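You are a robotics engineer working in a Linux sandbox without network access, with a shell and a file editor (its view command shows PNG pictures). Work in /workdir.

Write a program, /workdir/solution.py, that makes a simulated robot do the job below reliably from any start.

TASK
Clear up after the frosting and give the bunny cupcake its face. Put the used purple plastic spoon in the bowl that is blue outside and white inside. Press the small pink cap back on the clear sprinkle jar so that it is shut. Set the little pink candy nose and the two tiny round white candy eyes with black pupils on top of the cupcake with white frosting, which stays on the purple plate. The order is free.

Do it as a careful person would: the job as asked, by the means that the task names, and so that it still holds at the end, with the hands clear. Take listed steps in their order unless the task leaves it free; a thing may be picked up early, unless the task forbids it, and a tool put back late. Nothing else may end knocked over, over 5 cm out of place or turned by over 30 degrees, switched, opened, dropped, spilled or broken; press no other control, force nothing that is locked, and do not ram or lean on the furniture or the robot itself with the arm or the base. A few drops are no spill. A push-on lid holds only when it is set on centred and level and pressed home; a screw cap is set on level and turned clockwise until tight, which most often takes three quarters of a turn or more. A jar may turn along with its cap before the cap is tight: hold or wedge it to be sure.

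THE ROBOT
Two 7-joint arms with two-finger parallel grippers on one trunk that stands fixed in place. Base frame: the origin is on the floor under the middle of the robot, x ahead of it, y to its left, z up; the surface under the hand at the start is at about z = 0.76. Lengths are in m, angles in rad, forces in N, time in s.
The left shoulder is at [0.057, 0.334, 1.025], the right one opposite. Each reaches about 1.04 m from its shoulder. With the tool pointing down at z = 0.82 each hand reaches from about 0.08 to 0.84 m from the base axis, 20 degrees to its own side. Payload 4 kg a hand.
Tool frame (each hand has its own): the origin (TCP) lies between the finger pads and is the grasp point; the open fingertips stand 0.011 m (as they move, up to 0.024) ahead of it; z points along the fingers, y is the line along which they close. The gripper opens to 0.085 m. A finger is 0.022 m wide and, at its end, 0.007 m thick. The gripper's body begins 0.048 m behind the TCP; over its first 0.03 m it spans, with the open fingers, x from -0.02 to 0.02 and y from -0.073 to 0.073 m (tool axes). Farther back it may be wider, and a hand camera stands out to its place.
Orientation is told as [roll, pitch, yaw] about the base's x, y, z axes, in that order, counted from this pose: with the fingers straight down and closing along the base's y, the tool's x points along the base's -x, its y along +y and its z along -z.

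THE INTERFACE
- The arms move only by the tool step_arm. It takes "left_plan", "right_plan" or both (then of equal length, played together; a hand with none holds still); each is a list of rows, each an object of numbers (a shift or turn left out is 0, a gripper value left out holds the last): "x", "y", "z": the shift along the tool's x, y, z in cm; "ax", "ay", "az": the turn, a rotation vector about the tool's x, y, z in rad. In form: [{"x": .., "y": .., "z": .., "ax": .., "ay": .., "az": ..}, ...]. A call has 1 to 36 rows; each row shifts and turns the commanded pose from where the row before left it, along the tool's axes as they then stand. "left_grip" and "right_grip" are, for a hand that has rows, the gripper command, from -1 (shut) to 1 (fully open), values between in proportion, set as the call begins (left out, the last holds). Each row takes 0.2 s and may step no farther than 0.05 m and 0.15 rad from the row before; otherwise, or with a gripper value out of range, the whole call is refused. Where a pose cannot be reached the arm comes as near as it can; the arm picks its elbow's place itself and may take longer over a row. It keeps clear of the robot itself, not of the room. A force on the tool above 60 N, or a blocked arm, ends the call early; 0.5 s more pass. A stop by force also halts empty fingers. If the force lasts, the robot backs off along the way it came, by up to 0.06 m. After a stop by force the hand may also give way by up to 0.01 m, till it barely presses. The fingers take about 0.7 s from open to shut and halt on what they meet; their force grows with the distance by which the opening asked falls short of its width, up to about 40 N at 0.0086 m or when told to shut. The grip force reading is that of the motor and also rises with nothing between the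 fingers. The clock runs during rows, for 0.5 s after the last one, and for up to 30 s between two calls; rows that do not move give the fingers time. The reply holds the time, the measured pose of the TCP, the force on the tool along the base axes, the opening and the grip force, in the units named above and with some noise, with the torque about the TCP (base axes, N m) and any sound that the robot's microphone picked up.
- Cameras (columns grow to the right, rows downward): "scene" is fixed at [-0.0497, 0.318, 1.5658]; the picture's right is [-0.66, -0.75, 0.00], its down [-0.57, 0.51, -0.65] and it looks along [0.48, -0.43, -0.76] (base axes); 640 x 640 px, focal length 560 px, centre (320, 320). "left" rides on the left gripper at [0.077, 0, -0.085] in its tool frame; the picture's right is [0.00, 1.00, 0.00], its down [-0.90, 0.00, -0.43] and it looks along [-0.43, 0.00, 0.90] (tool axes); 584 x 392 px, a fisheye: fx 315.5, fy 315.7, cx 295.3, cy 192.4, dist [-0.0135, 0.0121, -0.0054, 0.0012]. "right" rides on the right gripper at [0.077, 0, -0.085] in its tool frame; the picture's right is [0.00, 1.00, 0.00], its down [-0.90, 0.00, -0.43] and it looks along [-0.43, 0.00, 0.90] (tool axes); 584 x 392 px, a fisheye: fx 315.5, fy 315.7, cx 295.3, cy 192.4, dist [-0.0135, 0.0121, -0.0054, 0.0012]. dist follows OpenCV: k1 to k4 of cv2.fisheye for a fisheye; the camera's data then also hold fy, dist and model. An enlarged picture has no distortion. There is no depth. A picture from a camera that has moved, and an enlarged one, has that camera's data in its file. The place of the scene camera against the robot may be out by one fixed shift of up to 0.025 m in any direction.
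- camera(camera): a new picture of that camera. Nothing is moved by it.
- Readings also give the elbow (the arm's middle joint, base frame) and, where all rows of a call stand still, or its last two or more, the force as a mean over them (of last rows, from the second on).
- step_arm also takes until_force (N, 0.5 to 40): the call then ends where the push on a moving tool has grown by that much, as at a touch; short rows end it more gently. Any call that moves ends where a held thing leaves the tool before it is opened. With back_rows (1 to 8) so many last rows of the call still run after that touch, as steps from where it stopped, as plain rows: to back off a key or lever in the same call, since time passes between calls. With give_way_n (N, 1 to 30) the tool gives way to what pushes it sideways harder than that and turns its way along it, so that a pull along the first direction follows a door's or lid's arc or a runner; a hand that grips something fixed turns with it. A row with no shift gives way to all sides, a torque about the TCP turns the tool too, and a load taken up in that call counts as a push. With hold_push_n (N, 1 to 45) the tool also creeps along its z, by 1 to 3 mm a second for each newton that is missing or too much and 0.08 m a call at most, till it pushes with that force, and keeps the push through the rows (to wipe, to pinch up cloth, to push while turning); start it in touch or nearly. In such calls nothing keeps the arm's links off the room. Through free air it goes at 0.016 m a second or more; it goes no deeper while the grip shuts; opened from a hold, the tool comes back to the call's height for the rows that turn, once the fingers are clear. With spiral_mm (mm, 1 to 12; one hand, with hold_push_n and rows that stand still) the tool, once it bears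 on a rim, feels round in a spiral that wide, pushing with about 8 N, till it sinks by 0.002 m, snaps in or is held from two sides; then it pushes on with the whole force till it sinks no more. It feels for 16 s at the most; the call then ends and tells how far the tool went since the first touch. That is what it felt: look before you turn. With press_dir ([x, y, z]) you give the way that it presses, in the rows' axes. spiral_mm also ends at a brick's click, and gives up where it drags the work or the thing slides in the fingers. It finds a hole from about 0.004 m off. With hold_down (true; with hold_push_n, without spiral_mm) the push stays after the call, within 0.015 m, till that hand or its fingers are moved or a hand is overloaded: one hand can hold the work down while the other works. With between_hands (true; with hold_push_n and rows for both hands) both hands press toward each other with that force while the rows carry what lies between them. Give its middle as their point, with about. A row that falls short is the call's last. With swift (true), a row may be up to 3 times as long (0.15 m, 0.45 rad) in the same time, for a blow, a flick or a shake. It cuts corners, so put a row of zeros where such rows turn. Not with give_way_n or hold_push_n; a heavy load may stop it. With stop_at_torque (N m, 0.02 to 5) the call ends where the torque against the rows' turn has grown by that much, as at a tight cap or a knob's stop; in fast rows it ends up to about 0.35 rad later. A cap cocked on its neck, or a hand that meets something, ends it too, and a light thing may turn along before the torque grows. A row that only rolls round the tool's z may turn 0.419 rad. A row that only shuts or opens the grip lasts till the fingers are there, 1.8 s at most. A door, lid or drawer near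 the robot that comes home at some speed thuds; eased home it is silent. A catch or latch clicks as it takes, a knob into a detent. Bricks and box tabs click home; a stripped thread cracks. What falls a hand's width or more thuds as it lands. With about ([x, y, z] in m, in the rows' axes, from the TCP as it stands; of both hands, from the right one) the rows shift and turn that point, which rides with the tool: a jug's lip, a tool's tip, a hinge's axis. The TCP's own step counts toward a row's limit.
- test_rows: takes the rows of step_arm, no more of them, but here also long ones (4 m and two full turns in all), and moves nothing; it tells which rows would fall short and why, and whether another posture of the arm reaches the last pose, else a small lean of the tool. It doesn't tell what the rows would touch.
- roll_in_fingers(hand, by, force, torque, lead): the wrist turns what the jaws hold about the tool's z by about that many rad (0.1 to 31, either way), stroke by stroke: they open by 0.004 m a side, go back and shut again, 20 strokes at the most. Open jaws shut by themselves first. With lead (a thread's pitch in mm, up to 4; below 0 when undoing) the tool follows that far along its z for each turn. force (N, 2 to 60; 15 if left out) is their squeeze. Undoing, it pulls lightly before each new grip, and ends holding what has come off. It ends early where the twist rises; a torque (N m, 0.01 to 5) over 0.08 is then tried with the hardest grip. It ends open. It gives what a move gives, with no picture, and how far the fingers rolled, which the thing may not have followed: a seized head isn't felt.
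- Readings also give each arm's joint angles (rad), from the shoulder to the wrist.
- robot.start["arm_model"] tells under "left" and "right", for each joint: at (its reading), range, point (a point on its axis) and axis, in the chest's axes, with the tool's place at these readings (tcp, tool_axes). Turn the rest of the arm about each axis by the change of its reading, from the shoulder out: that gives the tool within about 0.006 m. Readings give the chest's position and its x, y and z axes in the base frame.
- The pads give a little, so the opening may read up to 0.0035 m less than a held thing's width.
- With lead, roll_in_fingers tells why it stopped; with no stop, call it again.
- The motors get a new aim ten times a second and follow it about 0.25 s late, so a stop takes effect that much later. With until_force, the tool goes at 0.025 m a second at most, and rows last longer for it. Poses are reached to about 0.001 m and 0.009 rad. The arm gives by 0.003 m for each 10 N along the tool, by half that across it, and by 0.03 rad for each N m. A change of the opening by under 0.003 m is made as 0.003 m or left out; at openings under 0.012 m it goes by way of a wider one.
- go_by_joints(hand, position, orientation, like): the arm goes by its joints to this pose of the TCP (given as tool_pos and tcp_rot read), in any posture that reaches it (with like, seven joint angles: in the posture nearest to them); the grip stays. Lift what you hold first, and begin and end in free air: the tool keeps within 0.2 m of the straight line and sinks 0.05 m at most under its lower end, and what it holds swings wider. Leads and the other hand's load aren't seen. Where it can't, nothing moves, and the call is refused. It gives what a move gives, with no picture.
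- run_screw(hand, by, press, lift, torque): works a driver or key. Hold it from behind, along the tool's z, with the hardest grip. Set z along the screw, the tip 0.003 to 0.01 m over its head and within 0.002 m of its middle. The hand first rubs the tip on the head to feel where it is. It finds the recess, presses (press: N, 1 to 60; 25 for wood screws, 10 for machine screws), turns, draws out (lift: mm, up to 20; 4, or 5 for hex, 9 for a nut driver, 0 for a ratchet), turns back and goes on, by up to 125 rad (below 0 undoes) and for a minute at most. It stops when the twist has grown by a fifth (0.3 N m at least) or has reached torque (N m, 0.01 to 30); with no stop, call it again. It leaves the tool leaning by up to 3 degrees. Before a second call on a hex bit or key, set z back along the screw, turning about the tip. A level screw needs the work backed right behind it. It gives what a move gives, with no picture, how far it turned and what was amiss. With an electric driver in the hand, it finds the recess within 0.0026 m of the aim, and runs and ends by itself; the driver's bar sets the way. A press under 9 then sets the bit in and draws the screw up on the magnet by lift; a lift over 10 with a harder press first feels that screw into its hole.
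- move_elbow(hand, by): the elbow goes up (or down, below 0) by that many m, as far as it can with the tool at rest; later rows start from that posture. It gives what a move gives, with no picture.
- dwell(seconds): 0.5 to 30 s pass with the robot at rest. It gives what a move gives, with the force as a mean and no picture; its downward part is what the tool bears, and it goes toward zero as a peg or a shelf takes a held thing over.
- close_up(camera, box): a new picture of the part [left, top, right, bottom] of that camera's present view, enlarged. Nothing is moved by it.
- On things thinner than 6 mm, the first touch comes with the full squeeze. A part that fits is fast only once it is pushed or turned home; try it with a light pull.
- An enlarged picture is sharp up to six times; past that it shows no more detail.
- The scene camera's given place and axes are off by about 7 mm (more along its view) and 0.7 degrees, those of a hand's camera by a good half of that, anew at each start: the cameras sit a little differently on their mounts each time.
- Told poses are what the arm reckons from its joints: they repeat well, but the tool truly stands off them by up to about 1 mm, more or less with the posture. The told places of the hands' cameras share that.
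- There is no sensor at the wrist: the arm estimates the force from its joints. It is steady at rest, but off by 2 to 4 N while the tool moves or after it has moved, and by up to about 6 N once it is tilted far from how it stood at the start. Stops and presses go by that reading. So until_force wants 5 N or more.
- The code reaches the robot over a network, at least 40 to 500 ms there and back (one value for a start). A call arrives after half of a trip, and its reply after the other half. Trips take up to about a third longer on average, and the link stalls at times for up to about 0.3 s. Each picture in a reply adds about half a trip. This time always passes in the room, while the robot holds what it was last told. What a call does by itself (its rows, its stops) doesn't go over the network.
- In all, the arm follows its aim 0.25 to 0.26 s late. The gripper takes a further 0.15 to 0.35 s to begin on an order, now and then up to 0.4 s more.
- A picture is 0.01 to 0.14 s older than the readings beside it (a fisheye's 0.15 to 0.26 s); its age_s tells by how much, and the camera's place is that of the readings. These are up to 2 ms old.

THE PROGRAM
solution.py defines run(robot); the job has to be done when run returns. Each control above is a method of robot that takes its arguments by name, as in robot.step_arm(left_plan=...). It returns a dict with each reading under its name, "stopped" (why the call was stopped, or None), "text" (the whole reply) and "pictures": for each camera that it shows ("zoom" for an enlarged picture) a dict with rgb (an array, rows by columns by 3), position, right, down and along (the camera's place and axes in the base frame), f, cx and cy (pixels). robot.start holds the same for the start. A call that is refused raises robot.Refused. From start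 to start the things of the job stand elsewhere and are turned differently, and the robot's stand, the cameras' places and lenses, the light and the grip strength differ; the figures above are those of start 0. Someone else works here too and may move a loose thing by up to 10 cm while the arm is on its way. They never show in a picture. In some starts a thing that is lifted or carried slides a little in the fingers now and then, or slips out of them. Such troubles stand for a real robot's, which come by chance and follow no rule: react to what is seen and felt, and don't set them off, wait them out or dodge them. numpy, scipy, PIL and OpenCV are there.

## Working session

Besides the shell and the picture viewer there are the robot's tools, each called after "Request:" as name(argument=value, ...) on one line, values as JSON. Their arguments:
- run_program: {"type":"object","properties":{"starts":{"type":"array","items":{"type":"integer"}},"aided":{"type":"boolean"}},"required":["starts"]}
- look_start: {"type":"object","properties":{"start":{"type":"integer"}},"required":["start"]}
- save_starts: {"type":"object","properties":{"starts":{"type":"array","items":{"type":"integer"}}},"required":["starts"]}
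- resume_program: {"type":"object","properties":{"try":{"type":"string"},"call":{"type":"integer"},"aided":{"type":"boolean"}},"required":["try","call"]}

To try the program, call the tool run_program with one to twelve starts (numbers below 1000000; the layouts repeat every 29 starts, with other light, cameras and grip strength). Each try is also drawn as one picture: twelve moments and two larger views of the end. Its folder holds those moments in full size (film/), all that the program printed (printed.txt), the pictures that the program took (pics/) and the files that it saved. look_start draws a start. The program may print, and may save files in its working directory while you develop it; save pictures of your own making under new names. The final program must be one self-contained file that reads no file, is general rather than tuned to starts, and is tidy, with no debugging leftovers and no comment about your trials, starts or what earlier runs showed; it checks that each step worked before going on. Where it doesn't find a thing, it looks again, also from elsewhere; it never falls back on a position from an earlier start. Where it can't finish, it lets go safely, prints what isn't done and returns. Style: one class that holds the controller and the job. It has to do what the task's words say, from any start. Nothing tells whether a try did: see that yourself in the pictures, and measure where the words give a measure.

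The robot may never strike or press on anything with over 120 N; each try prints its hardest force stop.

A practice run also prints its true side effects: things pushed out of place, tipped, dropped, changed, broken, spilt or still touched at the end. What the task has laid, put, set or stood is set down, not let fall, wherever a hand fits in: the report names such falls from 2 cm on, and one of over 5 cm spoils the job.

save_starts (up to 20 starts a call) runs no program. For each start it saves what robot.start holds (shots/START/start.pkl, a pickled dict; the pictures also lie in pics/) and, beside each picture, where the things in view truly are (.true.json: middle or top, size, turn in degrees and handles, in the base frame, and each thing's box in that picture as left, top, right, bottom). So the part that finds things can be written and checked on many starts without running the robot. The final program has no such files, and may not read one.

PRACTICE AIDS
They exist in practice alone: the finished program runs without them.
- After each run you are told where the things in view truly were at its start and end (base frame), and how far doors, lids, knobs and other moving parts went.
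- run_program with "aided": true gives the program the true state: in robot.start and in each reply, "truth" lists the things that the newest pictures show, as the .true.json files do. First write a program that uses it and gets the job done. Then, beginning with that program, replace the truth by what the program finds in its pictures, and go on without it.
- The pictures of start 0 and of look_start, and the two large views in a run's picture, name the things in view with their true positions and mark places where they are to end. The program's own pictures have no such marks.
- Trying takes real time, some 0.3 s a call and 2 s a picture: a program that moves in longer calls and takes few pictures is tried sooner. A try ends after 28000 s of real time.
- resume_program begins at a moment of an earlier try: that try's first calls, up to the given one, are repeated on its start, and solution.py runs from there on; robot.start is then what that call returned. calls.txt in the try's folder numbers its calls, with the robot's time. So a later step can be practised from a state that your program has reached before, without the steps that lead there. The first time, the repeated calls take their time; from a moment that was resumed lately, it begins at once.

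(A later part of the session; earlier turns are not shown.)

```bash
cd /workdir; cat src/10_camera.py src/20_find.py
```

```text
    # ---------------------------------------------------------------- cameras

    @staticmethod
    def axes(view):
        return np.column_stack([view["right"], view["down"], view["along"]])

    def eye_of(self, view, mount=None):
        """Place and axes (columns right, down, along) of a view, with the mount's error taken out."""
        mount = self.mount[view["hand"]] if mount is None else mount
        axes = self.axes(view)
        return view["position"] + axes @ mount[:3], axes @ Rotation.from_rotvec(mount[3:]).as_matrix()

    @staticmethod
    def fisheye(view, angle):
        k, s = view["dist"], angle * angle
        return angle * (1 + s * (k[0] + s * (k[1] + s * (k[2] + s * k[3]))))

    def pixels(self, view, points):
        place, axes = self.eye_of(view)
        x, y, z = np.moveaxis(((points - place) @ axes).astype(np.float32), -1, 0)
        if "dist" in view:
            off = np.hypot(x, y) + 1e-9
            scale = self.fisheye(view, np.minimum(np.arctan2(off, z), 1.4)) / off
        else:
            scale = 1 / np.maximum(z, 1e-6)
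        return np.stack([view["cx"] + view["f"] * x * scale,
                         view["cy"] + view.get("fy", view["f"]) * y * scale], -1).astype(np.float32)

    def rays(self, view, pixels):
        """Directions of pixels in the camera's own axes."""
        x = (pixels[..., 0] - view["cx"]) / view["f"]
        y = (pixels[..., 1] - view["cy"]) / view.get("fy", view["f"])
        if "dist" not in view:
            return np.stack([x, y, np.ones_like(x)], -1)
        off = np.hypot(x, y) + 1e-9
        angle = off.copy()
        for _ in range(4):
            angle += off - self.fisheye(view, angle)
        return np.stack([np.sin(angle) * x / off, np.sin(angle) * y / off, np.cos(angle)], -1)

    def on_plane(self, view, rays, z, mount=None):
        place, axes = self.eye_of(view, mount)
        way = rays @ axes.T
        return place + way * ((z - place[2]) / np.minimum(way[..., 2:], -1e-3))

    @staticmethod
    def sample(image, pixels):
        flat = pixels.reshape(-1, pixels.shape[-2], 2)
        out = cv2.remap(image, flat, None, cv2.INTER_LINEAR)
        return out.reshape(pixels.shape[:-1] + image.shape[2:])

    @staticmethod
    def grid(bounds, step, z):
        """Points of a level map; its rows run along the base's x, its columns along y."""
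        x, y = np.meshgrid(np.arange(bounds[0], bounds[1] + step / 2, step),
                           np.arange(bounds[2], bounds[3] + step / 2, step), indexing="ij")
        return np.stack([x, y, np.full_like(x, z)], -1)

    @staticmethod
    def spokes(angles):
        return np.stack([np.cos(angles), np.sin(angles), 0 * angles], -1)

    @staticmethod
    def around(point, half):
        return point[0] - half, point[0] + half, point[1] - half, point[1] + half

    def unroll(self, view, points, layer="rgb"):
        """What a view shows at these points, and where the hand leaves it in sight."""
        pixels = self.pixels(view, points)
        return self.sample(view[layer], pixels), self.sample(view["clear"], pixels) > 250

    @staticmethod
    def reach(width):
        """How far the fingertips stand ahead of the TCP."""
        return float(np.interp(width, [0, 0.021, 0.04, 0.054, 0.068, 0.085],
                               [0.0239, 0.0243, 0.0228, 0.0205, 0.0175, 0.0114]))

    def hand_boxes(self, width):
        """The hand as boxes (low and high corner) in its tool frame; the fingers come first."""
        half, tip = width / 2, self.reach(width)
        boxes = []
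        for low, high in (([-0.011, half, tip - 0.038], [0.011, half + 0.007, tip]),
                          ([-0.013, half + 0.006, tip - 0.045], [0.013, half + 0.0135, tip - 0.006]),
                          ([-0.019, min(half, 0.02), tip - 0.062], [0.019, half + 0.033, tip - 0.040])):
            boxes += [(low, high), ([low[0], -high[1], low[2]], [high[0], -low[1], high[2]])]
        boxes += [([-0.021, -0.060, -0.056], [0.021, 0.060, -0.036]),
                  ([-0.021, -0.073, -0.095], [0.021, 0.073, -0.052]),
                  ([-0.040, -0.040, -0.200], [0.040, 0.040, -0.093]),
                  ([-0.055, -0.018, -0.200], [-0.030, 0.018, -0.082]),
                  ([0.030, -0.017, -0.200], [0.099, 0.017, -0.081]),
                  ([0.030, -0.046, -0.200], [0.078, 0.046, -0.133])]
        return np.array(boxes)

    def clear_mask(self, view):
        """255 where the camera looks past its own fingers."""
        rows, cols = view["rgb"].shape[:2]
        pixels = np.stack(np.meshgrid(np.arange(1.5, cols, 4), np.arange(1.5, rows, 4)), -1)
        place, axes = self.eye_of(view)
        tcp, turn = view["tool"]
        way = self.rays(view, pixels) @ (turn.T @ axes).T + 1e-9
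        origin = turn.T @ (place - tcp)
        margin = 0.002 if self.mount[view["hand"]].any() else 0.007
        clear = np.ones(way.shape[:2], bool)
        for low, high in self.hand_boxes(view["width"])[:8]:
            a, b = (low - margin - origin) / way, (high + margin - origin) / way
            clear &= np.minimum(a, b).max(-1) > np.maximum(a, b).min(-1)
        return cv2.resize(clear.astype(np.uint8) * 255, (cols, rows), interpolation=cv2.INTER_NEAREST)

    def white_balance(self, views):
        """Gains for red, green and blue that make the light sides of the fingers a plain grey."""
        greys = []
        for view in views:
            place, turn = view["tool"]
            half = view["width"] / 2 + 0.004
            sides = [[0.011, y, z] for y in (-half, half) for z in np.linspace(-0.018, 0.004, 12)]
            greys += list(self.unroll(view, place + np.array([sides]) @ turn.T)[0][0])
        grey = np.median(greys, 0) + 0.5
        return grey.mean() / grey

    def table_matches(self, views, slack):
        """Patches of the table's pattern seen in two views, as {(view, view): (rays, rays)}."""
        step, half = 0.0015, 13
        points = self.grid(AREA, step, TABLE)
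        wide = half + slack
        maps = []
        for view in views:
            rgb, seen = self.unroll(view, points)
            grey = np.log(rgb.astype(np.float32) @ np.float32([0.5, 0.3, 0.2]) + 20)
            whole = cv2.erode(seen.astype(np.uint8), np.ones((2 * wide + 1,) * 2, np.uint8), borderValue=0)
            maps.append((cv2.GaussianBlur(grey, (0, 0), 0.7) - cv2.GaussianBlur(grey, (0, 0), 4), whole))
        places = np.array([self.eye_of(view)[0] for view in views])
        pairs = {}
        for r in range(wide, points.shape[0] - wide, 22):
            for c in range(wide, points.shape[1] - wide, 22):
                far = np.linalg.norm(places - points[r, c], axis=1)
                good = [i for i in np.argsort(far) if maps[i][1][r, c] and far[i] < 0.52]
                for j in good[1:]:
                    patch = maps[good[0]][0][r - half:r + half + 1, c - half:c + half + 1]
                    if np.percentile(np.abs(patch), 40) < 0.015:
                        break
                    fit = cv2.matchTemplate(maps[j][0][r - wide:r + wide + 1, c - wide:c + wide + 1],
                                            patch, cv2.TM_CCOEFF_NORMED)
                    peak = self.peak(fit)
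                    if fit.max() > 0.7 and 0 < min(peak) and max(peak) < 2 * slack:
                        shift = np.append((peak - slack) * step, 0)
                        pairs.setdefault((good[0], j), []).append((points[r, c], points[r, c] + shift))
        return {pair: [self.rays(views[i], self.pixels(views[i], np.array(spots)[:, k]).astype(float))
                       for k, i in enumerate(pair)] for pair, spots in pairs.items()}

    @staticmethod
    def peak(score):
        """Row and column of a map's highest point, between its cells."""
        r, c = np.unravel_index(np.argmax(score), score.shape)
        spot = np.array([r, c], float)
        if 0 < r < score.shape[0] - 1 and 0 < c < score.shape[1] - 1:
            for k, (a, b, d) in enumerate((score[r - 1:r + 2, c], score[r, c - 1:c + 2])):
                spot[k] += 0.5 * (a - d) / min(a - 2 * b + d, -1e-9)
        return spot

    def calibrate(self, views):
        """Finds how the hand cameras sit on their mounts: all views must agree on the table's pattern."""
        def misses(guess):
            mounts = dict(zip(HANDS, guess.reshape(2, 6)))
            out = [guess / np.tile(np.repeat([0.004, 0.007], 3), 2)]
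            for pair, rays in matches.items():
                a, b = (self.on_plane(views[i], ray, TABLE, mounts[views[i]["hand"]])
                        for i, ray in zip(pair, rays))
                out.append((a - b)[:, :2].ravel() / 0.001)
            return np.concatenate(out)

        for slack, losses in ((14, ("soft_l1", "cauchy")), (3, ("cauchy",))):
            matches = self.table_matches(views, slack)
            guess = np.concatenate([self.mount[hand] for hand in HANDS])
            for loss in losses:
                guess = least_squares(misses, guess, loss=loss, x_scale=0.005).x
            self.mount = dict(zip(HANDS, guess.reshape(2, 6)))
            self.gain = {hand: self.white_balance([view for view in views if view["hand"] == hand]) for hand in HANDS}
            for view in views:
                self.prepare(view)

    # ---------------------------------------------------------------- finding things

    def prepare(self, view):
        """Adds to a view the layers by which things are told apart."""
        gain = self.gain[view["hand"]]
        rgb = np.minimum(view["rgb"] * gain / 255, gain.min()).astype(np.float32)
        rgb = cv2.GaussianBlur(rgb, (0, 0), 0.6 if "dist" in view else 1.0)
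        hue, sat, val = cv2.split(cv2.cvtColor(rgb, cv2.COLOR_RGB2HSV))
        red, green, blue = cv2.split(rgb)

        def tone(low, high, least, most=1.0, dim=0.15):
            return ((hue - low) % 360 < high - low) & (sat >= least) & (sat <= most) & (val > dim)

        def spread(a, b):
            return cv2.blur(a * b, (7, 7)) - cv2.blur(a, (7, 7)) * cv2.blur(b, (7, 7))

        warm, cool = red - green, (red + green) / 2 - blue
        ww, cc, wc = spread(warm, warm), spread(cool, cool), spread(warm, cool)
        colours = np.sqrt(np.maximum((ww + cc) / 2 - np.sqrt((ww - cc) ** 2 / 4 + wc ** 2), 0))
        mean = cv2.blur(rgb, (9, 9))
        drab = (mean.max(-1) < 0.55) & (mean.min(-1) > 0.55 * mean.max(-1))
        raw = view["rgb"].astype(np.float32)
        rosy = (raw > [245, 140, 0]).all(-1) & (raw @ [1, -2, 1] > 12)  # pink that is overexposed
        bluish = raw @ [1, 2, -3] < 0
        pink = tone(-62, -14, 0.11, 0.55) | tone(-95, -35, 0.085, 0.3, 0.62) | rosy & bluish
        layers = {"pale": rgb.min(-1), "green": green, "light": np.log(green + 0.03), "blush": warm / (red + 0.02),
                  "sprinkles": drab * np.clip(colours / max(np.median(colours), 0.003) - 1.3, 0, 1),
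                  "white": tone(25, 130, 0, 0.35, 0.35) | tone(0, 360, 0, 0.16, 0.42),
                  "salmon": tone(-30, 14, 0.12, 0.6, 0.25) | rosy & ~bluish,
                  "pink": pink * np.clip((val - 0.25) / 0.2, 0, 1),
                  "violet": tone(-105, -79, 0.35), "plate": tone(-75, -40, 0.35),
                  "mint": tone(135, 185, 0.35, dim=0.3), "blue": tone(195, 245, 0.45, dim=0.1),
                  "yellow": tone(36, 62, 0.55, dim=0.4)}
        rough = spread(val, val) > 0.012 ** 2
        table = tone(0, 360, 0, 0.33, -1) & (val < 0.4) | (val < 0.1)
        table |= tone(-14, 42, 0.2, dim=0) & (val < 0.8) & (rough | (val < 0.3)) & (layers["pale"] < 0.3)
        layers["table"] = cv2.morphologyEx(table.astype(np.uint8), cv2.MORPH_OPEN, np.ones((3, 3), np.uint8))
        view.update({name: layer.astype(np.float32) for name, layer in layers.items()})
        view["clear"] = self.clear_mask(view)
        return view

    @staticmethod
    def ring(inner, outer, step):
        span = np.arange(-int(outer / step), int(outer / step) + 1) * step
        radius = np.hypot(span[:, None], span[None])
        return ((radius >= inner) & (radius <= outer)).astype(np.uint8)

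    def ring_mean(self, image, inner, outer, step):
        kernel = self.ring(inner, outer, step).astype(np.float32)
        return cv2.filter2D(image, -1, kernel / kernel.sum(), borderType=cv2.BORDER_CONSTANT)

    def fuse(self, views, layer, points):
        """Mean of a layer over the views that see each point, near views counting most; and where any does."""
        total, weight = np.zeros((2,) + points.shape[:-1], np.float32)
        for view in views:
            value, seen = self.unroll(view, points, layer)
            share = seen / np.linalg.norm(points - self.eye_of(view)[0], axis=-1) ** 3
            total += value * share
            weight += share
        return total / np.maximum(weight, 1e-6), (weight > 0).astype(np.float32)

    def share(self, views, layer, points, *rings):
        """For each ring about each point of a map, how much of it shows a layer. A ring should be mostly in sight."""
        least = views[0].get("least in sight", 0.7)
        value, seen = self.fuse(views, layer, points)
        step = points[1, 0, 0] - points[0, 0, 0]
        return [self.ring_mean(value, *ring, step) / np.maximum(self.ring_mean(seen, *ring, step), least)
                for ring in rings]

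    def amount(self, view, layer, middle, radius):
        """How much of a level disc shows a layer."""
        points = self.grid(self.around(middle, radius), radius / 30, middle[2])
        return float(self.share([view], layer, points, (0, radius))[0][30, 30])

    def score_cap(self, views, points):
        inside, outside = self.share(views, "pink", points, (0, 0.025), (0.032, 0.04))
        return inside - outside

    def score_bottle(self, views, points):
        """The lid of the syrup bottle, which stands in the way and is too clear to show in the height map."""
        inside, outside = self.share(views, "yellow", points, (0, 0.015), (0.028, 0.036))
        return inside - outside

    def score_bowl(self, views, points):
        inside, outside = self.share(views, "white", points, (0.03, 0.072), (0.08, 0.09))
        spoon, = self.share(views, "violet", points, (0.03, 0.072))
        blue, = self.share(views, "blue", points, (0.06, 0.1))
        return inside + spoon - 1.2 * outside + np.minimum(5 * blue, 0.1)

    def score_plate(self, views, points, kind):
        inside, outside = self.share(views, kind, points, (0.06, 0.096), (0.11, 0.125))
        return inside - outside

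    def plate_corner(self, views, kind, middle):
        """The bearing of one of a plate's four round corners."""
        angles = np.linspace(0, 2 * PI, 120, endpoint=False)
        rim = middle + np.linspace(0.09, 0.106, 9)[:, None, None] * self.spokes(angles)
        return np.angle((self.fuse(views, kind, rim)[0] * np.exp(4j * angles)).sum()) / 4

    def score_cupcake(self, views, points):
        inside, outside = self.share(views, "white", points, (0, 0.03), (0.042, 0.05))
        plate, = self.share(views, "plate", points, (0.042, 0.065))
        return (inside - outside) * np.minimum(plate / 0.3, 1)

    def score_jar(self, views, points):
        """An upright tube full of many colours, with a lighter label above them."""
        heights = TABLE + np.array([0.02, 0.04, 0.068, 0.078, 0.093])
        total, count = np.zeros((2,) + points.shape[:-1], np.float32)
        for view in views:
            way = self.eye_of(view)[0] - points
            angles = np.arctan2(way[..., 1], way[..., 0]) + np.array([-0.8, 0, 0.8])[:, None, None]
            wall = points * [1, 1, 0] + SIZE["jar"][0] * self.spokes(angles)
            pixels = self.pixels(view, wall + heights[:, None, None, None, None] * UP)
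            light, clear = (self.sample(layer, pixels) for layer in (np.log(view["pale"] + 0.1), view["clear"]))
            band = light[2:4].mean((0, 1)) - (light[:2].mean((0, 1)) + light[4].mean(0)) / 2
            total += np.clip(band / 0.3, 0, 1) * (clear > 250).all((0, 1))
            count += (clear > 250).all((0, 1))
        filling, = self.share(views, "sprinkles", points - 0.074 * UP, (0, 0.02))
        return filling * (0.3 + 0.7 * total / np.maximum(count, min(len(views), 2)))

    def score_candy(self, views, points, kind):
        """A light spot of a candy's size, white for an eye and reddish for the nose."""
        step = points[1, 0, 0] - points[0, 0, 0]
        radius = SIZE[kind][0]
        rim = self.ring(radius + 0.004, radius + 0.0055, step)
        lifts, blush = [], 0
        for view in views:
            pale, seen = self.unroll(view, points, "pale")
            ground = (cv2.dilate(pale, rim) + 2 * self.ring_mean(pale, radius + 0.003, radius + 0.0055, step)) / 3
            lift = (self.ring_mean(pale, 0, radius - 0.0005, step) - ground) / 0.35
            lifts.append(np.clip(lift, 0, 1.2) * cv2.erode(seen.astype(np.uint8), rim))
            blush += lifts[-1] * self.ring_mean(self.unroll(view, points, "blush")[0], 0, 0.003, step)
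        blush /= np.sum(lifts, 0) + 1e-6
        suits = (0.16 - blush) / 0.08 if kind == "eye" else (blush - 0.05) / 0.08
        return np.sort(lifts, 0)[-3:].mean(0) * np.clip(suits, 0.6, 1)

    @staticmethod
    def spoon_points(middle, heading):
        """Points that fill the outline of a spoon whose head points at this heading."""
        along, across = np.meshgrid(np.linspace(-0.0725, 0.0725, 59), np.linspace(-0.016, 0.016, 17))
        inside = np.abs(across) <= np.interp(along, *SPOON)
        points = np.column_stack([along[inside], across[inside], 0 * along[inside]])
        return middle + Rotation.from_rotvec(heading * UP).apply(points)

    def spoons(self, views, points):
        """Middle and heading of each violet shape that the spoon's outline fits. What is hidden doesn't count."""
        step = points[1, 0, 0] - points[0, 0, 0]
        violet, table = (self.fuse(views, layer, points)[0] for layer in ("violet", "table"))
        evidence = cv2.GaussianBlur(violet - table, (0, 0), 0.0015 / step)

        def misfit(guess):
            cells = (self.spoon_points(np.append(guess[:2], 0), guess[2]) - points[0, 0]) / step
            return -ndimage.map_coordinates(evidence, cells.T[:2], order=1).mean()

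        shapes = cv2.morphologyEx((violet > 0.4).astype(np.uint8), cv2.MORPH_CLOSE, self.ring(0, 0.008, step))
        labels, count = ndimage.label(shapes)
        areas = ndimage.sum(violet, labels, range(count + 1)) * step ** 2
        found = []
        for label in [label for label in np.argsort(-areas) if label and areas[label] > 0.0005][:3]:
            body = points[labels == label][:, :2]
            way = np.linalg.svd(body - body.mean(0), full_matrices=False)[2][0]
            guesses = [np.append(body.mean(0) + shift * way, np.arctan2(way[1], way[0]) + flip)
                       for shift in np.linspace(-0.05, 0.05, 21) for flip in (0, PI)]
            simplex = min(guesses, key=misfit) + np.eye(4, 3, -1) * [0.003, 0.003, 0.05]
            fit = minimize(misfit, simplex[0], method="Nelder-Mead", options={"initial_simplex": simplex})
            if -fit.fun > max(0.22, 200 * areas[label]):
                found.append((np.append(fit.x[:2], points[0, 0, 2]), fit.x[2]))
        return found

    def spot(self, kind, views, bounds=AREA):
        """Likely places of a thing in these views, the likeliest first."""
        step, z, least = {"cap": (0.002, 0.006, 0.3), "bowl": (0.003, 0.068, 0.7), "jar": (0.004, 0.104, 0.22),
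                          "cupcake": (0.002, 0.042, 0.5), "spoon": (0.002, 0.005, 0), "bottle": (0.003, 0.162, 0.45),
                          "nose": (0.0012, 0.003, 0.5), "eye": (0.0012, 0.002, 0.6),
                          "plate": (0.004, 0.016, 0.45), "mint": (0.004, 0.016, 0.45)}[kind]
        points = self.grid(bounds, step, TABLE + z)
        if kind == "spoon":
            return [middle for middle, _ in self.spoons(views, points)]
        if kind in FACE:
            score = self.score_candy(views, points, kind)
        elif kind in ("plate", "mint"):
            score = self.score_plate(views, points, kind)
        else:
            score = getattr(self, "score_" + kind)(views, points)
        found = []
        while len(found) < 4 and score.max() > least:
            near = np.linalg.norm(points - points.reshape(-1, 3)[np.argmax(score)], axis=-1) < 2 * SIZE[kind][0]
            weight = np.maximum(score - 0.85 * score.max(), 0) * near
            found.append((points * weight[..., None]).sum((0, 1)) / weight.sum())
            score[near] = 0
        return found
```

```bash
cd /workdir; cat src/30_room.py src/40_look.py
```

```text
    # ---------------------------------------------------------------- room for the hand

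    def carve(self, view):
        """Counts for each cell over the table how many views show it and look through it, and sums their colours."""
        points = self.grid(AREA, 0.005, TABLE) + LEVELS[:-1, None, None, None] * UP
        pixels = self.pixels(view, points)
        seen = self.sample(view["clear"], pixels) > 250
        through = self.sample(view["table"], pixels) > 0.5
        through |= (self.sample(view["plate"] + view["mint"], pixels) > 0.5) & (points[..., 2] > TABLE + 0.019)
        blush, pale = (self.sample(view[layer], pixels) for layer in ("blush", "pale"))
        self.votes += seen * np.array([seen, through, blush, pale, blush ** 2 + pale ** 2])

    def plate_top(self, points):
        """How high over the table the upper face of a plate is at these points; 0 where there is none."""
        height = np.zeros(points.shape[:-1], np.float32)
        for middle, corner in self.plates:
            x, y, _ = np.moveaxis(points - middle, -1, 0)
            edge = 0.097 + 0.004 * np.cos(4 * (np.arctan2(y, x) - corner))
            height += np.interp(np.hypot(x, y) / edge, *PLATE, right=0)
        return height

    def relief(self, margins, without=None):
        """Height maps of what stands on the table, widened by each margin, without a given (place, radius)."""
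        seen, through, blush, pale, squares = self.votes
        solid = (seen >= 2) & (through <= seen // 5)
        agreed = squares * seen - blush ** 2 - pale ** 2 < (0.08 * seen) ** 2
        solid = ndimage.binary_opening(solid & (agreed | (LEVELS[:-1, None, None] < 0.05)), np.ones((1, 3, 3)))
        tops = (solid * LEVELS[1:, None, None]).astype(np.float32)
        broad = ndimage.grey_opening(tops.max(0), 6)  # glints seem tall and thin
        coarse = np.maximum(tops[LEVELS[1:] < 0.05].max(0), broad)
        points = self.grid(AREA, 0.002, TABLE)
        height = cv2.resize(coarse, points.shape[1::-1], interpolation=cv2.INTER_NEAREST)

        def disc(place, radius):
            return np.hypot(points[..., 0] - place[0], points[..., 1] - place[1]) <= radius

        things = [(place, *SIZE[kind]) for kind in ("bowl", "jar", "cupcake") for place in self.known[kind][:1]]
        for place, radius, top in things:
            height[disc(place, radius + 0.012)] = np.minimum(height[disc(place, radius + 0.012)], top)
        things += [(place, *SIZE[kind]) for kind in ("nose", "eye", "cap", "bottle") for place in self.known[kind][:2]]
        things += [(place, SIZE[kind][0], SIZE["cupcake"][1] + 0.012) for kind in FACE for place in self.face[kind]]
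        if without:
            height[disc(*without)] = 0
        plates = self.plate_top(points)
        height = np.where((plates > 0) & (height < 0.021), plates, height)
        for place, radius, top in things:
            if not without or self.apart(place, without[0]) > 0.005:
                height[disc(place, radius)] = np.maximum(height[disc(place, radius)], top)
        return [TABLE + cv2.dilate(height, self.ring(0, margin + 1e-6, 0.002)) for margin in margins]

    def body(self, width, sight=False):
        """Points on the underside of the hand and of its load, in the tool frame; with sight, the camera's line too."""
        parts = [self.load["shape"]] if self.load else []
        for index, (low, high) in enumerate(self.hand_boxes(width)):
            step = 0.003 if index < 4 else 0.007
            x, y = (np.linspace(low[k], high[k], int((high[k] - low[k]) / step) + 2) for k in (0, 1))
            parts.append(np.stack(np.meshgrid(x, y, high[2]), -1).reshape(-1, 3))
        if sight:
            parts.append(np.linspace([0.012, 0, 0.004], CAMERA, 20))
        return np.concatenate(parts)

    @staticmethod
    def under(chart, points):
        """What a map of the table holds under these points."""
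        cells = np.clip(np.round((points[..., :2] - AREA[::2]) / 0.002).astype(int), 0, np.array(chart.shape) - 1)
        return chart[cells[..., 0], cells[..., 1]]

    def lowest(self, pose, body, relief):
        """How low the TCP can come at a pose before the hand meets something."""
        points = body @ self.turn(*pose[3:]).T
        return float((self.under(relief, points + pose[:3]) - points[:, 2]).max())

    def best_pose(self, hand, poses, width, without):
        """Of these poses, the one in reach that leaves the hand most room, leans least and is turned least."""
        reliefs = self.relief((0.002, 0.004, 0.008, 0.014, 0.022), without)
        body = self.body(width, sight=True)
        now = self.where(hand)[3]

        def cost(pose):
            least, most = self.yaws(hand, pose)
            if not least <= pose[3] <= most:
                return np.inf
            outward = (pose[:3] - self.shoulder(hand)) * [1, 1, 0]
            inward = max(-self.turn(*pose[3:])[:, 2] @ outward / np.linalg.norm(outward), 0)
            points = pose[:3] + body @ self.turn(*pose[3:]).T
            depths = np.clip([self.under(relief, points) - points[:, 2] - 0.001 for relief in reliefs], 0, 0.02)
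            clash = np.sqrt(depths.max(1)) + np.sqrt(depths.mean(1))
            turning = 0.04 * abs(pose[3] - now) + 0.02 * abs(pose[3] - (least + most) / 2)
            short = max(self.apart(at, self.in_reach(hand, at)) for at in (pose, pose + 0.012 * RAISED))
            awkward = sum(self.apart(pose, other) < 0.12 and abs(pose[3] - other[3]) < 0.7 for other in self.awkward)
            return (clash @ [60, 30, 10, 3, 1] + 3000 * short + 4 * awkward + 5 * abs(pose[4]) + 10 * inward ** 2
                    + turning)

        return min(poses, key=cost)

    def stances(self, hand, place, leans=(0, 0.07, 0.13, 0.2, 0.28, -0.13, -0.28)):
        return [(yaw, lean) for yaw in np.linspace(*self.yaws(hand, place) + [0.05, -0.05], 45) for lean in leans]

    def tips(self, hand, kind, lean):
        """The point of the tool frame that is to meet a thing: between the fingers, level with their lowest corner.

        Leaning fingers take a candy near that corner, where they reach down to it."""
        aside = np.clip(0.011 - 0.0007 / max(abs(lean), 0.01), 0, {"eye": 0.008, "nose": 0.006}.get(kind, 0))
        ahead = self.reach(GRIPS[kind][0]) + (0.011 - aside) * np.tan(abs(lean))
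        return np.array([-aside * np.sign(lean), self.middle[hand], ahead])

    # ---------------------------------------------------------------- looking

    def picture(self, hand, reply):
        """The picture of a reply. Its place is reckoned from the TCP's, so that both share their small errors."""
        view, = reply["pictures"].values()
        position = self.pose(hand)[0] + self.axes(view) @ self.lens[hand]["from_tcp"]
        return self.prepare(dict(view, position=position, hand=hand, tool=self.pose(hand), width=self.width(hand)))

    def look(self, hand):
        return self.picture(hand, self.robot.camera(camera=hand))

    def zoom(self, hand, point, half):
        """An enlarged picture of what lies within half of a point."""
        lens, (place, turn) = self.lens[hand], self.pose(hand)
        view = dict(lens, **{axis: turn @ lens["turn"].T @ lens[axis] for axis in ("right", "down", "along")})
        view["position"] = place + self.axes(view) @ lens["from_tcp"]
        size = np.array(lens["rgb"].shape[1::-1])
        span = np.clip(half * lens["f"] / np.linalg.norm(point - view["position"]), 40, size[1] / 2 - 1)
        middle = np.clip(self.pixels(view, point), span, size - span - 1)
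        box = [int(value) for value in (*(middle - span), *(middle + span))]
        return self.picture(hand, self.robot.close_up(camera=hand, box=box))

    def finger_middle(self, hand):
        """How far to the side of the TCP the camera sees the middle between its fingers' grey sides."""
        place, turn = self.pose(hand)
        view = self.zoom(hand, place + turn @ [0.011, 0, 0.005], 0.026)
        z, y = np.meshgrid(np.linspace(-0.008, 0.008, 30), np.arange(-0.024, 0.024, 0.0001), indexing="ij")
        grey = self.unroll(view, np.stack([0 * z + 0.011, y, z], -1) @ turn.T + place, "green")[0]
        grey = np.log(np.median(grey, 0) + 0.02)
        shifts = np.arange(-0.005, 0.005, 0.0001)
        score = 0
        for side in (-1, 1):
            for edge, inward in ((0.0015, 1), (0.0065, -1)):
                for off in (0.0002, 0.0006):
                    line = shifts + side * (view["width"] / 2 + edge)
                    light, dark = (np.interp(line + sign * side * inward * off, y[0], grey) for sign in (1, -1))
                    score += np.clip(light - dark, 0, 0.4)
        return float(shifts[np.argmax(ndimage.gaussian_filter1d(score, 2))])

    def survey(self):
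        """Looks over the whole table with both hands and notes where things seem to be."""
        self.play({hand: self.rows(hand, [self.in_reach(hand, np.maximum(self.where(hand), [-9, -9, 1, -9, -9]))], 0.04)
                   for hand in HANDS}, 1)
        views = []
        for index in range(len(SURVEY["left"])):
            self.play({hand: self.rows(hand, [np.append(SURVEY[hand][index], 0)], 0.045) for hand in HANDS}, 3, 0.085)
            views += [self.look(hand) for hand in HANDS]
        if not self.middle:
            self.calibrate(views)
            self.play({hand: [] for hand in HANDS}, 6, 0.02)
            self.middle = {hand: self.finger_middle(hand) for hand in HANDS}
        self.votes = np.zeros((5, len(LEVELS) - 1) + self.grid(AREA, 0.005, TABLE).shape[:2], np.float32)
        for view in views:
            self.carve(view)
        self.known = {kind: self.spot(kind, views) for kind in SIZE}
        self.plates = [(middle, self.plate_corner(views, kind, middle))
                       for kind in ("plate", "mint") for middle in self.known[kind][:1]]

    def fit_edges(self, view, layer, edges, bounds, spread, limit):
        """Fits a shape to where a layer falls off. edges(centre) gives points on it and their outward ways."""
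        def loss(centre, spread):
            points, ways = edges(centre)
            offsets = spread * np.array([[-0.15, -0.4, -1], [0.15, 0.4, 1]])
            level = self.unroll(view, points + offsets[..., None, None] * ways, layer)[0]
            return -np.clip((level[0] - level[1]) / limit, -0.3, 1).mean()

        best = min(self.grid(bounds, 0.001, 0)[..., :2].reshape(-1, 2), key=lambda centre: loss(centre, spread))
        for scale in (1, 0.25):
            simplex = best + 0.001 * scale * np.eye(3, 2, -1)
            best = minimize(loss, best, args=(scale * spread,), method="Nelder-Mead",
                            options={"initial_simplex": simplex, "xatol": 2e-5, "fatol": 1e-4}).x
        return best, -loss(best, spread)

    def measure_jar(self, view, guess, span):
        """The jar's axis, from the two edges of its label."""
        camera = self.eye_of(view)[0]

        def edges(centre):
            angles = np.arctan2(camera[1] - centre[1], camera[0] - centre[0]) + np.linspace(-1.05, 1.05, 25)
            arc = np.append(centre, TABLE) + SIZE["jar"][0] * self.spokes(angles)
            return np.vstack([arc + z * UP for z in LABEL]), np.repeat([-UP, UP], len(arc), 0)

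        centre, fit = self.fit_edges(view, "light", edges, self.around(guess, span), 0.008, 0.4)
        return np.append(centre, TABLE + SIZE["jar"][1]) if fit > 0.55 else None

    def measure_cap(self, view, guess):
        """The middle of a level cap: from its outline or, if it lies open side up, from the inner edge of its rim."""
        camera = self.eye_of(view)[0]
        ways = self.spokes(np.linspace(0, 2 * PI, 72, endpoint=False))

        def outline(centre):
            wall = np.append(centre, guess[2]) + SIZE["cap"][0] * ways
            near = ((camera - wall) * ways).sum(1) > 0
            return wall + np.where(near, -0.005, 0.004)[:, None] * UP, ways

        def rim(centre):
            return np.append(centre, guess[2] + 0.005) + NECK * ways, -ways

        centre, fit = self.fit_edges(view, "pink", outline, self.around(guess, 0.014), 0.003, 1)
        inner, hollow = self.fit_edges(view, "light", rim, self.around(centre, 0.007), 0.0015, 0.4)
        self.overturned = fit > 0.3 and hollow > 0.55
        return np.append(inner if self.overturned else centre, guess[2]) if fit > 0.5 or self.overturned else None

    def candies(self, view, kind, middle, span):
        """Candies of a kind that lie within span of a point at the height of their middles, the nearest first.

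        "eye" is an eye with its pupil up, "blank" one that shows only white."""
        step = 0.0003
        lift = {"eye": 0.0016, "blank": 0.0005, "nose": 0.0005}[kind]
        points = self.grid(self.around(middle, span + 0.012), step, middle[2] + lift)
        pale, seen = self.unroll(view, points, "pale")
        salmon, white, green, plate = (self.unroll(view, points, layer)[0]
                                       for layer in ("salmon", "white", "green", "plate"))

        def rank(radius, share):
            moves = np.round(radius / step * self.spokes(np.arange(16) * PI / 8)[:, :2]).astype(int)
            return np.quantile([np.roll(pale, move, (0, 1)) for move in moves], share, axis=0)

        if kind == "eye":
            pupil, ball = self.ring_mean(green, 0, 0.0017, step), rank(0.0029, 0.25)
            score = np.minimum((ball - pupil) / (ball + 0.12) / 0.55, 1.5) * (pupil < 0.55 * ball)
            score *= self.ring_mean(plate, 0.0025, 0.0035, step) < 0.4
        elif kind == "blank":
            ball, ground = rank(0.0035, 0.15), rank(0.0058, 0.75)
            score = (ball - ground) / (ball + 0.12) / 0.5 * (1 - self.ring_mean(salmon, 0, 0.0055, step))
        else:
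            inside = self.ring_mean(salmon, 0, 0.005, step)
            paler = (rank(0.002, 0.3) - rank(0.008, 0.7)) / (rank(0.002, 0.3) + 0.12) / 0.4
            outside = np.minimum(self.ring_mean(salmon, 0.0075, 0.0095, step), 1 - np.clip(paler, 0, 1))
            glare = self.ring_mean(white, 0, 0.005, step) * np.minimum(inside / 0.3, 1)
            score = inside + glare * (1 - 0.5 * self.ring_mean(white, 0.0075, 0.0095, step)) - 2 * outside
            if middle[2] < TABLE + 0.03:  # a sugar ear is pink too, but no paler than its rim
                score *= 0.85 * np.clip(paler / 0.5, 0, 1)
            else:  # its flat top may shine as white as the frosting, which leaves a pink rim
                rim = self.ring_mean(cv2.dilate(salmon, self.ring(0, 0.002, step)), 0.0045, 0.006, step)
                score = np.maximum(score, rim - 2 * outside)
        score = cv2.GaussianBlur(score.astype(np.float32), (0, 0), 1.5) * seen
        score[np.linalg.norm((points - middle)[..., :2], axis=-1) > span] = 0
        found = []
        while score.max() > 0.55:
            near = np.linalg.norm(points - points.reshape(-1, 3)[np.argmax(score)], axis=-1) < 0.0075
            weight = np.maximum(score - 0.8 * score.max(), 0) * near
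            found.append((points * weight[..., None]).sum((0, 1)) / weight.sum() - lift * UP)
            score[near] = 0
        return sorted(found, key=lambda place: self.apart(place, middle))

    def covered(self, view, place):
        """Whether what seems to lie at a place lies on the frosting or is held between the fingers."""
        camera = self.eye_of(view)[0]
        covers = [(np.append(cake[:2], TABLE + SIZE["cupcake"][1]), 0.034) for cake in self.known["cupcake"][:1]]
        covers += [(self.load_place(), 0.005)] if self.load else []
        return any(self.apart(camera + (place - camera) * (cover - camera)[2] / (place - camera)[2], cover) < radius
                   for cover, radius in covers)

    def grounded(self, view, kind, place):
        """The place on the line of sight to a candy at which it rests on the table or on a plate."""
        camera, levels = self.eye_of(view)[0], np.linspace(0, 0.02, 81)
        parts = (TABLE + SIZE[kind][1] / 2 + levels - camera[2]) / (place - camera)[2]
        line = camera + (place - camera) * parts[:, None]
        return line[np.argmin(np.abs(self.plate_top(line) - levels) - 0.05 * levels)]

    def measure(self, hand, kind, guess, view=None):
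        """The place of a thing that should be near guess, from a new close look; None if it isn't there."""
        if kind in FACE:
            middle = np.append(guess[:2], TABLE + SIZE[kind][1] / 2 + self.plate_top(guess))
            view = self.zoom(hand, middle, 0.024)
            found = self.candies(view, kind, middle, 0.012)
            if kind == "eye" and found:
                self.overturned = False
            elif kind == "eye" and (blanks := self.candies(view, "blank", middle, 0.012)):
                pupils = self.candies(view, kind, blanks[0], 0.005)
                found, self.overturned = pupils or blanks, not pupils
            found = [self.grounded(view, kind, place) for place in found if not self.covered(view, place)]
        elif kind == "jar":
            found = [self.measure_jar(self.zoom(hand, np.append(guess[:2], TABLE + 0.07), 0.06), guess, 0.028)]
        elif kind == "cap":
            middle = np.append(guess[:2], TABLE + 0.005)
            found = [self.measure_cap(self.zoom(hand, middle, 0.05), middle)]
        elif kind == "spoon":
            found = self.spoons([view or self.look(hand)], self.grid(self.around(guess, 0.18), 0.0015, TABLE + 0.005))
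            self.heading = found[0][1] if found else self.heading
            found = [middle for middle, _ in found]
        else:
            view = {**(view or self.look(hand)), "least in sight": 0.2}
            found = self.spot(kind, [view], self.around(guess, SIZE[kind][0] + 0.06))
            found = [place for place in found if self.apart(place, guess) < 0.03]
        return found[0] if found else None

    def peer(self, hand, kind, guess, swing=0.0):
        """Brings the hand's camera over a place and takes a picture."""
        self.park(OTHER[hand])
        ahead, height = {"jar": (-0.015, 0.195), "bowl": (0.03, 0.19), "cupcake": (0.045, 0.11)}.get(kind, (0.04, 0.16))
        least, most = self.yaws(hand, guess)
        now = self.where(hand)
        yaw = np.clip(now[3], least + 0.3, most - 0.3)
        yaw += swing if yaw < (least + most) / 2 else -swing
        if self.apart(guess, self.shoulder(hand)) > 0.64:
            yaw = (least + most) / 2 + swing / 3 - (PI / 2 if kind == "jar" else 0)
        point = np.append(guess[:2], TABLE + height)
        goal = self.holding(point - ahead * self.turn(yaw)[:, 0], yaw, now[4] if self.load else 0, np.zeros(3))
        self.travel(hand, goal, None if self.load else 0.02 if kind in FACE else 0.085)
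        view = self.look(hand)
        self.carve(view)
        return view

    def besides(self, places, others, gap=0.011):
        """The places that are near none of the others."""
        return [place for place in places if all(self.apart(place, other) > gap for other in others)]

    def find(self, kind, hand=None, partner=None):
        """Looks for a thing where it was seen, round about, from another side, and at last all over the table.

        Returns the hand that is over it, and its place."""
        for swing in (self.swing, 1.8, None, 0, 1.8):
            if swing is None:
                if self.load:
                    break
                self.survey()
                continue
            guesses, tried = list(self.known[kind]), []
            while guesses and len(tried) < 5:
                guess = guesses.pop(0)
                looker = hand or self.hand_for(guess, *self.known[partner][:1] if partner else ())
                if not self.serves(looker, guess) or self.load and self.apart(guess, self.known[kind][0]) > 0.2:
                    continue
                view = self.peer(looker, kind, guess, swing)
                place = self.measure(looker, kind, guess, view)
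                tried.append(guess)
                if place is not None:
                    self.forget(kind, place, *tried)
                    self.known[kind].insert(0, place)
                    return looker, place
                guesses = self.spot(kind, [view], self.around(guess, SIZE[kind][0] + 0.15))[:2] + guesses
                guesses = self.besides(guesses, tried)
        raise LookupError("the %s was not found" % kind)
```

```bash
cd /workdir; sed -n 1,270p src/50_job.py
```

```text
    # ---------------------------------------------------------------- taking and letting go

    def load_place(self):
        place, turn = self.pose(self.load["hand"])
        return place + turn @ self.load["at"]

    def lose(self):
        """Notes that the load has left the hand, and over which place."""
        if self.load:
            self.known[self.load["kind"]].insert(0, self.load_place())
        self.load = None

    def forget(self, kind, *places):
        self.known[kind] = self.besides(self.known[kind], places)

    @staticmethod
    def on_plate(kind, place):
        return place[2] - SIZE[kind][1] / 2 > TABLE + 0.002

    def bears(self, hand):
        return self.state[hand + "_grasp_force"] > 4

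    def squeeze(self, hand, width):
        """Shuts the fingers on a firm thing; further if the hold is weak, or the thing stands on its edge."""
        for less in (0, 0.004, 0.008):
            self.grip(hand, max(width - less, 0.002))
            if self.state[hand + "_grasp_force"] > 12:
                break

    def pinch(self, hand, width):
        """Shuts the fingers till they just bear on an eye. They stop a little differently each time."""
        for left in (2, 1, 0):
            self.grip(hand, width)
            if self.state[hand + "_grasp_force"] > 0.35 or not left:
                break
            self.grip(hand, 0.015)

    def grasp(self, hand, kind, pose, asked):
        """Comes down till the fingertips touch beside a thing, and shuts them.

        A plate tips under a push too light to be felt, so over one they go just as low as its face."""
        opening = GRIPS[kind][0]
        points = self.body(opening) @ self.turn(*pose[3:]).T
        tops = self.plate_top(pose[:3] + points)
        over = np.max((TABLE + tops - points[:, 2])[tops > 0], initial=0) - pose[2]
        if over > 0.003:
            raise RuntimeError("a plate's rim keeps the fingers from the %s" % kind)
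        self.move(hand, pose + (SIZE[kind][1] + 0.006) * RAISED, pace=0.015, width=opening)
        self.lower(hand, pose + 0.007 * RAISED)
        self.settle(hand, pose + 0.007 * RAISED)
        touched = self.touch(hand, min(self.where(hand)[2] - pose[2] - over + 0.001, 0.02))
        if not (touched or over > -0.004) or self.where(hand)[2] > pose[2] + 0.003:
            raise RuntimeError("the fingers did not come down beside the %s" % kind)
        if kind not in FACE:
            self.shift(hand, (self.reach(asked + 0.004) - self.reach(opening) + 0.001) * UP, 0.005)
        (self.pinch if kind == "eye" else self.squeeze)(hand, asked)

    def take_up(self, hand, kind, place):
        """Notes where the thing just gripped lies in the tool frame."""
        (radius, height), (tcp, turn) = SIZE[kind], self.pose(hand)
        outline = radius * self.spokes(np.linspace(0, 2 * PI, 24))
        if kind == "spoon":
            outline = self.spoon_points(0, self.heading)
        self.load = {"hand": hand, "kind": kind, "home": self.where(hand), "at": (place - tcp) @ turn,
                     "shape": (place - tcp + outline - height / 2 * UP) @ turn}
        self.forget(kind, place)

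    def pick(self, hand, kind, place, stances):
        """Takes a thing up in the best of these stances, and sees that it came along."""
        opening, asked, look = GRIPS[kind]
        on_plate = self.on_plate(kind, place)
        floor = place[2] - SIZE[kind][1] / 2 if on_plate else TABLE

        def pose_at(place, yaw, lean):
            return self.holding(np.append(place[:2], floor), yaw, lean, self.tips(hand, kind, lean))

        stances = [stance for stance in stances if not abs(np.sin(stance[0] - self.shunned)) < 0.4] or stances
        own = 0.05 if on_plate else min(SIZE[kind][0], 0.03) + 0.006
        pose = self.best_pose(hand, [pose_at(place, *stance) for stance in stances], opening, (place, own))
        self.hover(hand, self.in_reach(hand, pose + look * RAISED), 0.06 if kind == "spoon" else opening)
        screened = on_plate or not self.besides([place], self.missed, 0.004)
        seen = place if screened else self.measure(hand, kind, place)
        if seen is None or self.apart(seen, place) > 0.01:
            self.missed.append(place)
            raise RuntimeError("the %s has been moved, or is hidden from this side" % kind)
        self.shunned = pose[3]
        for tighter in (0, 0.0001, 0.0002, 0.0003):
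            place = seen
            self.grasp(hand, kind, pose_at(place, *pose[3:]), asked - tighter)
            self.take_up(hand, kind, place)
            self.rise(hand, look if kind in FACE else 0.014, pace=0.005)
            if kind not in FACE or self.bears(hand) or (seen := self.measure(hand, kind, place)) is None:
                self.check_load()
                self.shunned = np.nan
                return
            self.lose()
        raise RuntimeError("the %s stays on the table" % kind)

    def check_load(self, view=None):
        """Feels that the load is still between the fingers, and sees where a cap sits in them."""
        hand, kind = self.load["hand"], self.load["kind"]
        if kind != "eye" and not self.bears(hand) and self.width(hand) < GRIPS[kind][1] + 0.002:
            self.lose()
            raise RuntimeError("the %s is not between the fingers" % kind)
        if kind == "cap":
            (place, turn), guess = self.pose(hand), self.load_place()
            seen = self.measure_cap(view or self.zoom(hand, guess, 0.05), guess)
            if seen is None:
                raise RuntimeError("the cap does not sit right in the fingers")
            self.load["at"] = (seen - place) @ turn

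    def let_go(self, hand, opening, by):
        self.load = None
        self.grip(hand, opening)
        self.rise(hand, by, pace=0.01)

    def put_back(self, home):
        """Sets the load down where the hand has this pose."""
        hand, kind = self.load["hand"], self.load["kind"]
        if self.apart(self.where(hand), home) > 0.005:
            self.travel(hand, home + 0.02 * RAISED)
        if not self.move(hand, home + 0.006 * RAISED, pace=0.005, until_force=9):
            self.touch(hand, 0.007)
        self.lose()
        self.let_go(hand, GRIPS[kind][0], 0.02)

    def slide(self, hand, spot, way):
        """Presses the shut fingertips on something that lies flat, and draws it along the table."""
        poses = [self.holding(spot + 0.02 * UP, *stance, [0, self.middle[hand], self.reach(0)])
                 for stance in self.stances(hand, spot, [0])]
        self.hover(hand, self.best_pose(hand, poses, 0, (spot, 0.025)), 0)
        self.touch(hand, 0.028)
        self.shift(hand, way, 0.003, hold_push_n=6, until_force=14)
        self.rise(hand, 0.075, pace=0.01)

    def move_dish(self, dish, offset):
        """Slides a dish, by a bare spot of its floor, till it stands this far from where it first stood."""
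        hand, middle = self.find(dish)
        points = self.grid(self.around(middle, 0.075), 0.001, TABLE + 0.004)
        rgb = self.unroll(self.look(hand), points)[0].astype(float)
        off = np.linalg.norm((points - middle)[..., :2], axis=-1)
        usual = np.median(rgb[(off > 0.04) & (off < 0.06)], 0)
        plain = np.linalg.norm(rgb - usual, axis=-1) < 0.35 * np.linalg.norm(usual)
        bare = 0.001 * ndimage.distance_transform_edt(plain)
        backed = (off < (0.002 if dish == "bowl" else 0.052)) & (points[..., 0] > middle[0] - 0.015)  # by the table
        merit = np.where(backed, np.minimum(bare, 0.025) - 0.1 * off, -1)
        way = (self.stood.setdefault(dish, middle) + offset - middle) * [1, 1, 0]
        self.slide(hand, points.reshape(-1, 3)[np.argmax(merit)], way)
        self.survey()
        self.read_face()

    def ease_dish(self, places, within):
        """Slides the dish whose rim is nearest to one of these places away from it. Tells whether one was that near."""
        pairs = [(max(inner - self.apart(place, middle), self.apart(place, middle) - outer), dish, place)
                 for dish, (inner, outer, _) in DISHES.items() for middle in self.known[dish][:1] for place in places]
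        gap, dish, place = min(pairs, key=lambda pair: pair[0], default=(np.inf, None, None))
        if gap < within:
            self.trail = self.besides(self.trail, [place])
            middle = self.stood.get(dish, self.known[dish][0])
            self.move_dish(dish, DISHES[dish][2] * (middle - place) / self.apart(middle, place))
        return gap < within

    def part_hands(self):
        """Turns hands that face each other downward again; an empty one leaves first."""
        holder = self.load and self.load["hand"]
        for hand in sorted(HANDS, key=lambda hand: hand == holder):
            place, turn = self.pose(hand)
            if abs(turn[2, 1]) > 0.1:
                self.swivel(hand, place if hand == holder else PARK[hand][:3], self.turn(PI))

    def recover(self):
        """Leaves both hands empty, upright and in free air."""
        for last in (False, False, True):
            try:
                self.part_hands()
                if self.load:
                    here = self.where(self.load["hand"])
                    self.put_back(here + (self.load["home"] - here) * (RAISED if last else 1))
                for hand in HANDS:
                    if self.where(hand)[2] < 0.9:
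                        self.let_go(hand, self.width(hand) + 0.008, 0.905 - self.where(hand)[2])
                    if abs(self.where(hand)[4]) > 0.3:
                        self.travel(hand, self.where(hand) * UPRIGHT)
                return
            except (RuntimeError, self.robot.Refused) as trouble:
                print("While backing off:", trouble)

    def bring_over(self, hand, kind, plan, above):
        """Holds the load above the pose that plan gives for a thing's place, anew if the thing was moved meanwhile."""
        before = None
        for _ in range(4):
            place = self.known[kind][0]
            pose = plan(place)
            self.hover(hand, pose + above * RAISED)
            if any(other is not None and self.apart(other, place) < 0.012
                   for other in (before, self.measure(hand, kind, place))):
                self.check_load()
                return pose
            before = place
            self.find(kind, hand)
        raise RuntimeError("the place of the %s could not be measured" % kind)

    # ---------------------------------------------------------------- the job

    def over_jar(self, hand, jar, leans, offset):
        """The best pose that holds a point of the tool a little over the jar's mouth."""
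        poses = [self.holding(jar + 0.022 * UP, yaw, lean, offset) for yaw, lean in self.stances(hand, jar, leans)]
        return self.best_pose(hand, poses, GRIPS["cap"][0], (jar, 0.04))

    def sight_jar(self, hand):
        """Measures the jar from close over it, and in the same picture a held cap. Tells whether the jar was there."""
        view = self.zoom(hand, self.known["jar"][0], 0.06)
        jar = self.measure_jar(view, self.known["jar"][0], 0.012)
        if jar is not None:
            self.known["jar"][0] = jar
            if self.load:
                self.check_load(view)
        return jar is not None

    def hook_cap(self, hand, yaw, lean):
        """Hooks the tilted cap over the jar's neck, draws the neck into it, levels it and lowers it.

        Returns how high its middle then is over the rim."""
        jar = self.known["jar"][0]
        sign = np.copysign(1, self.turn(yaw)[:, 0] @ (jar - self.shoulder(hand)))
        way = sign * self.turn(yaw)[:, 0]
        lip = self.load["at"] - (NECK * way + SIZE["cap"][1] / 2 * UP) @ self.turn(yaw, lean)
        start, behind, hooked, level, down = (
            self.holding(jar + (past - NECK) * way - depth * UP, yaw, lean + sign * tilt, lip)
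            for past, depth, tilt in HOOK)
        self.move(hand, start, pace=0.005)
        self.settle(hand, start)
        for pose in (behind, hooked):
            self.move(hand, pose, pace=0.0012, rest=2, until_force=6)
        if not self.play({hand: self.rows(hand, [level, level, down], 0.0012)}, until_force=6):
            raise RuntimeError("the cap did not meet the jar")
        return self.load_place()[2] - jar[2]

    def set_cap(self, hand):
        """Sets the cap on the neck. It is a close fit: where it stays on the rim, it is turned and tried again."""
        for _ in range(3):
            above = self.over_jar(hand, self.known["jar"][0], [self.load["home"][4]], self.load["at"])
            self.hover(hand, above)
            if self.sight_jar(hand):
                break
            self.find("jar", hand)
        else:
            raise RuntimeError("the jar's place could not be measured")
        for _ in range(3):
            height = self.hook_cap(hand, above[3] + next(self.twists), above[4])
            if height < -0.0005:
                self.lose()
                return self.let_go(hand, GRIPS["cap"][0], 0.027)
            self.rise(hand, 0.008, pace=0.004, rest=0)
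            mouth = self.known["jar"][0] + 0.022 * UP
            self.move(hand, self.holding(mouth, self.where(hand)[3], above[4], self.load["at"]), pace=0.005)
            if height < 0.003 or not self.sight_jar(hand):  # a cap that came partly down is askew in the fingers
                break
        raise RuntimeError("the cap did not go over the jar's neck")

    def press_cap(self, hand, lean):
        """Presses straight down on the cap with the fingertips, ever harder, till it is heard to snap home."""
        if not self.sight_jar(hand):
            self.find("jar", hand)
        jar = self.known["jar"][0]
        corner = np.array([-0.011 * np.sign(lean) * (abs(lean) > 0.03), self.middle[hand], self.reach(0.02)])
        if self.where(hand)[2] > jar[2] + 0.06:
            self.hover(hand, self.over_jar(hand, jar, [lean], corner), 0.02)
        self.move(hand, self.holding(jar + 0.014 * UP, self.where(hand)[3], lean, corner), pace=0.01, width=0.02)
```

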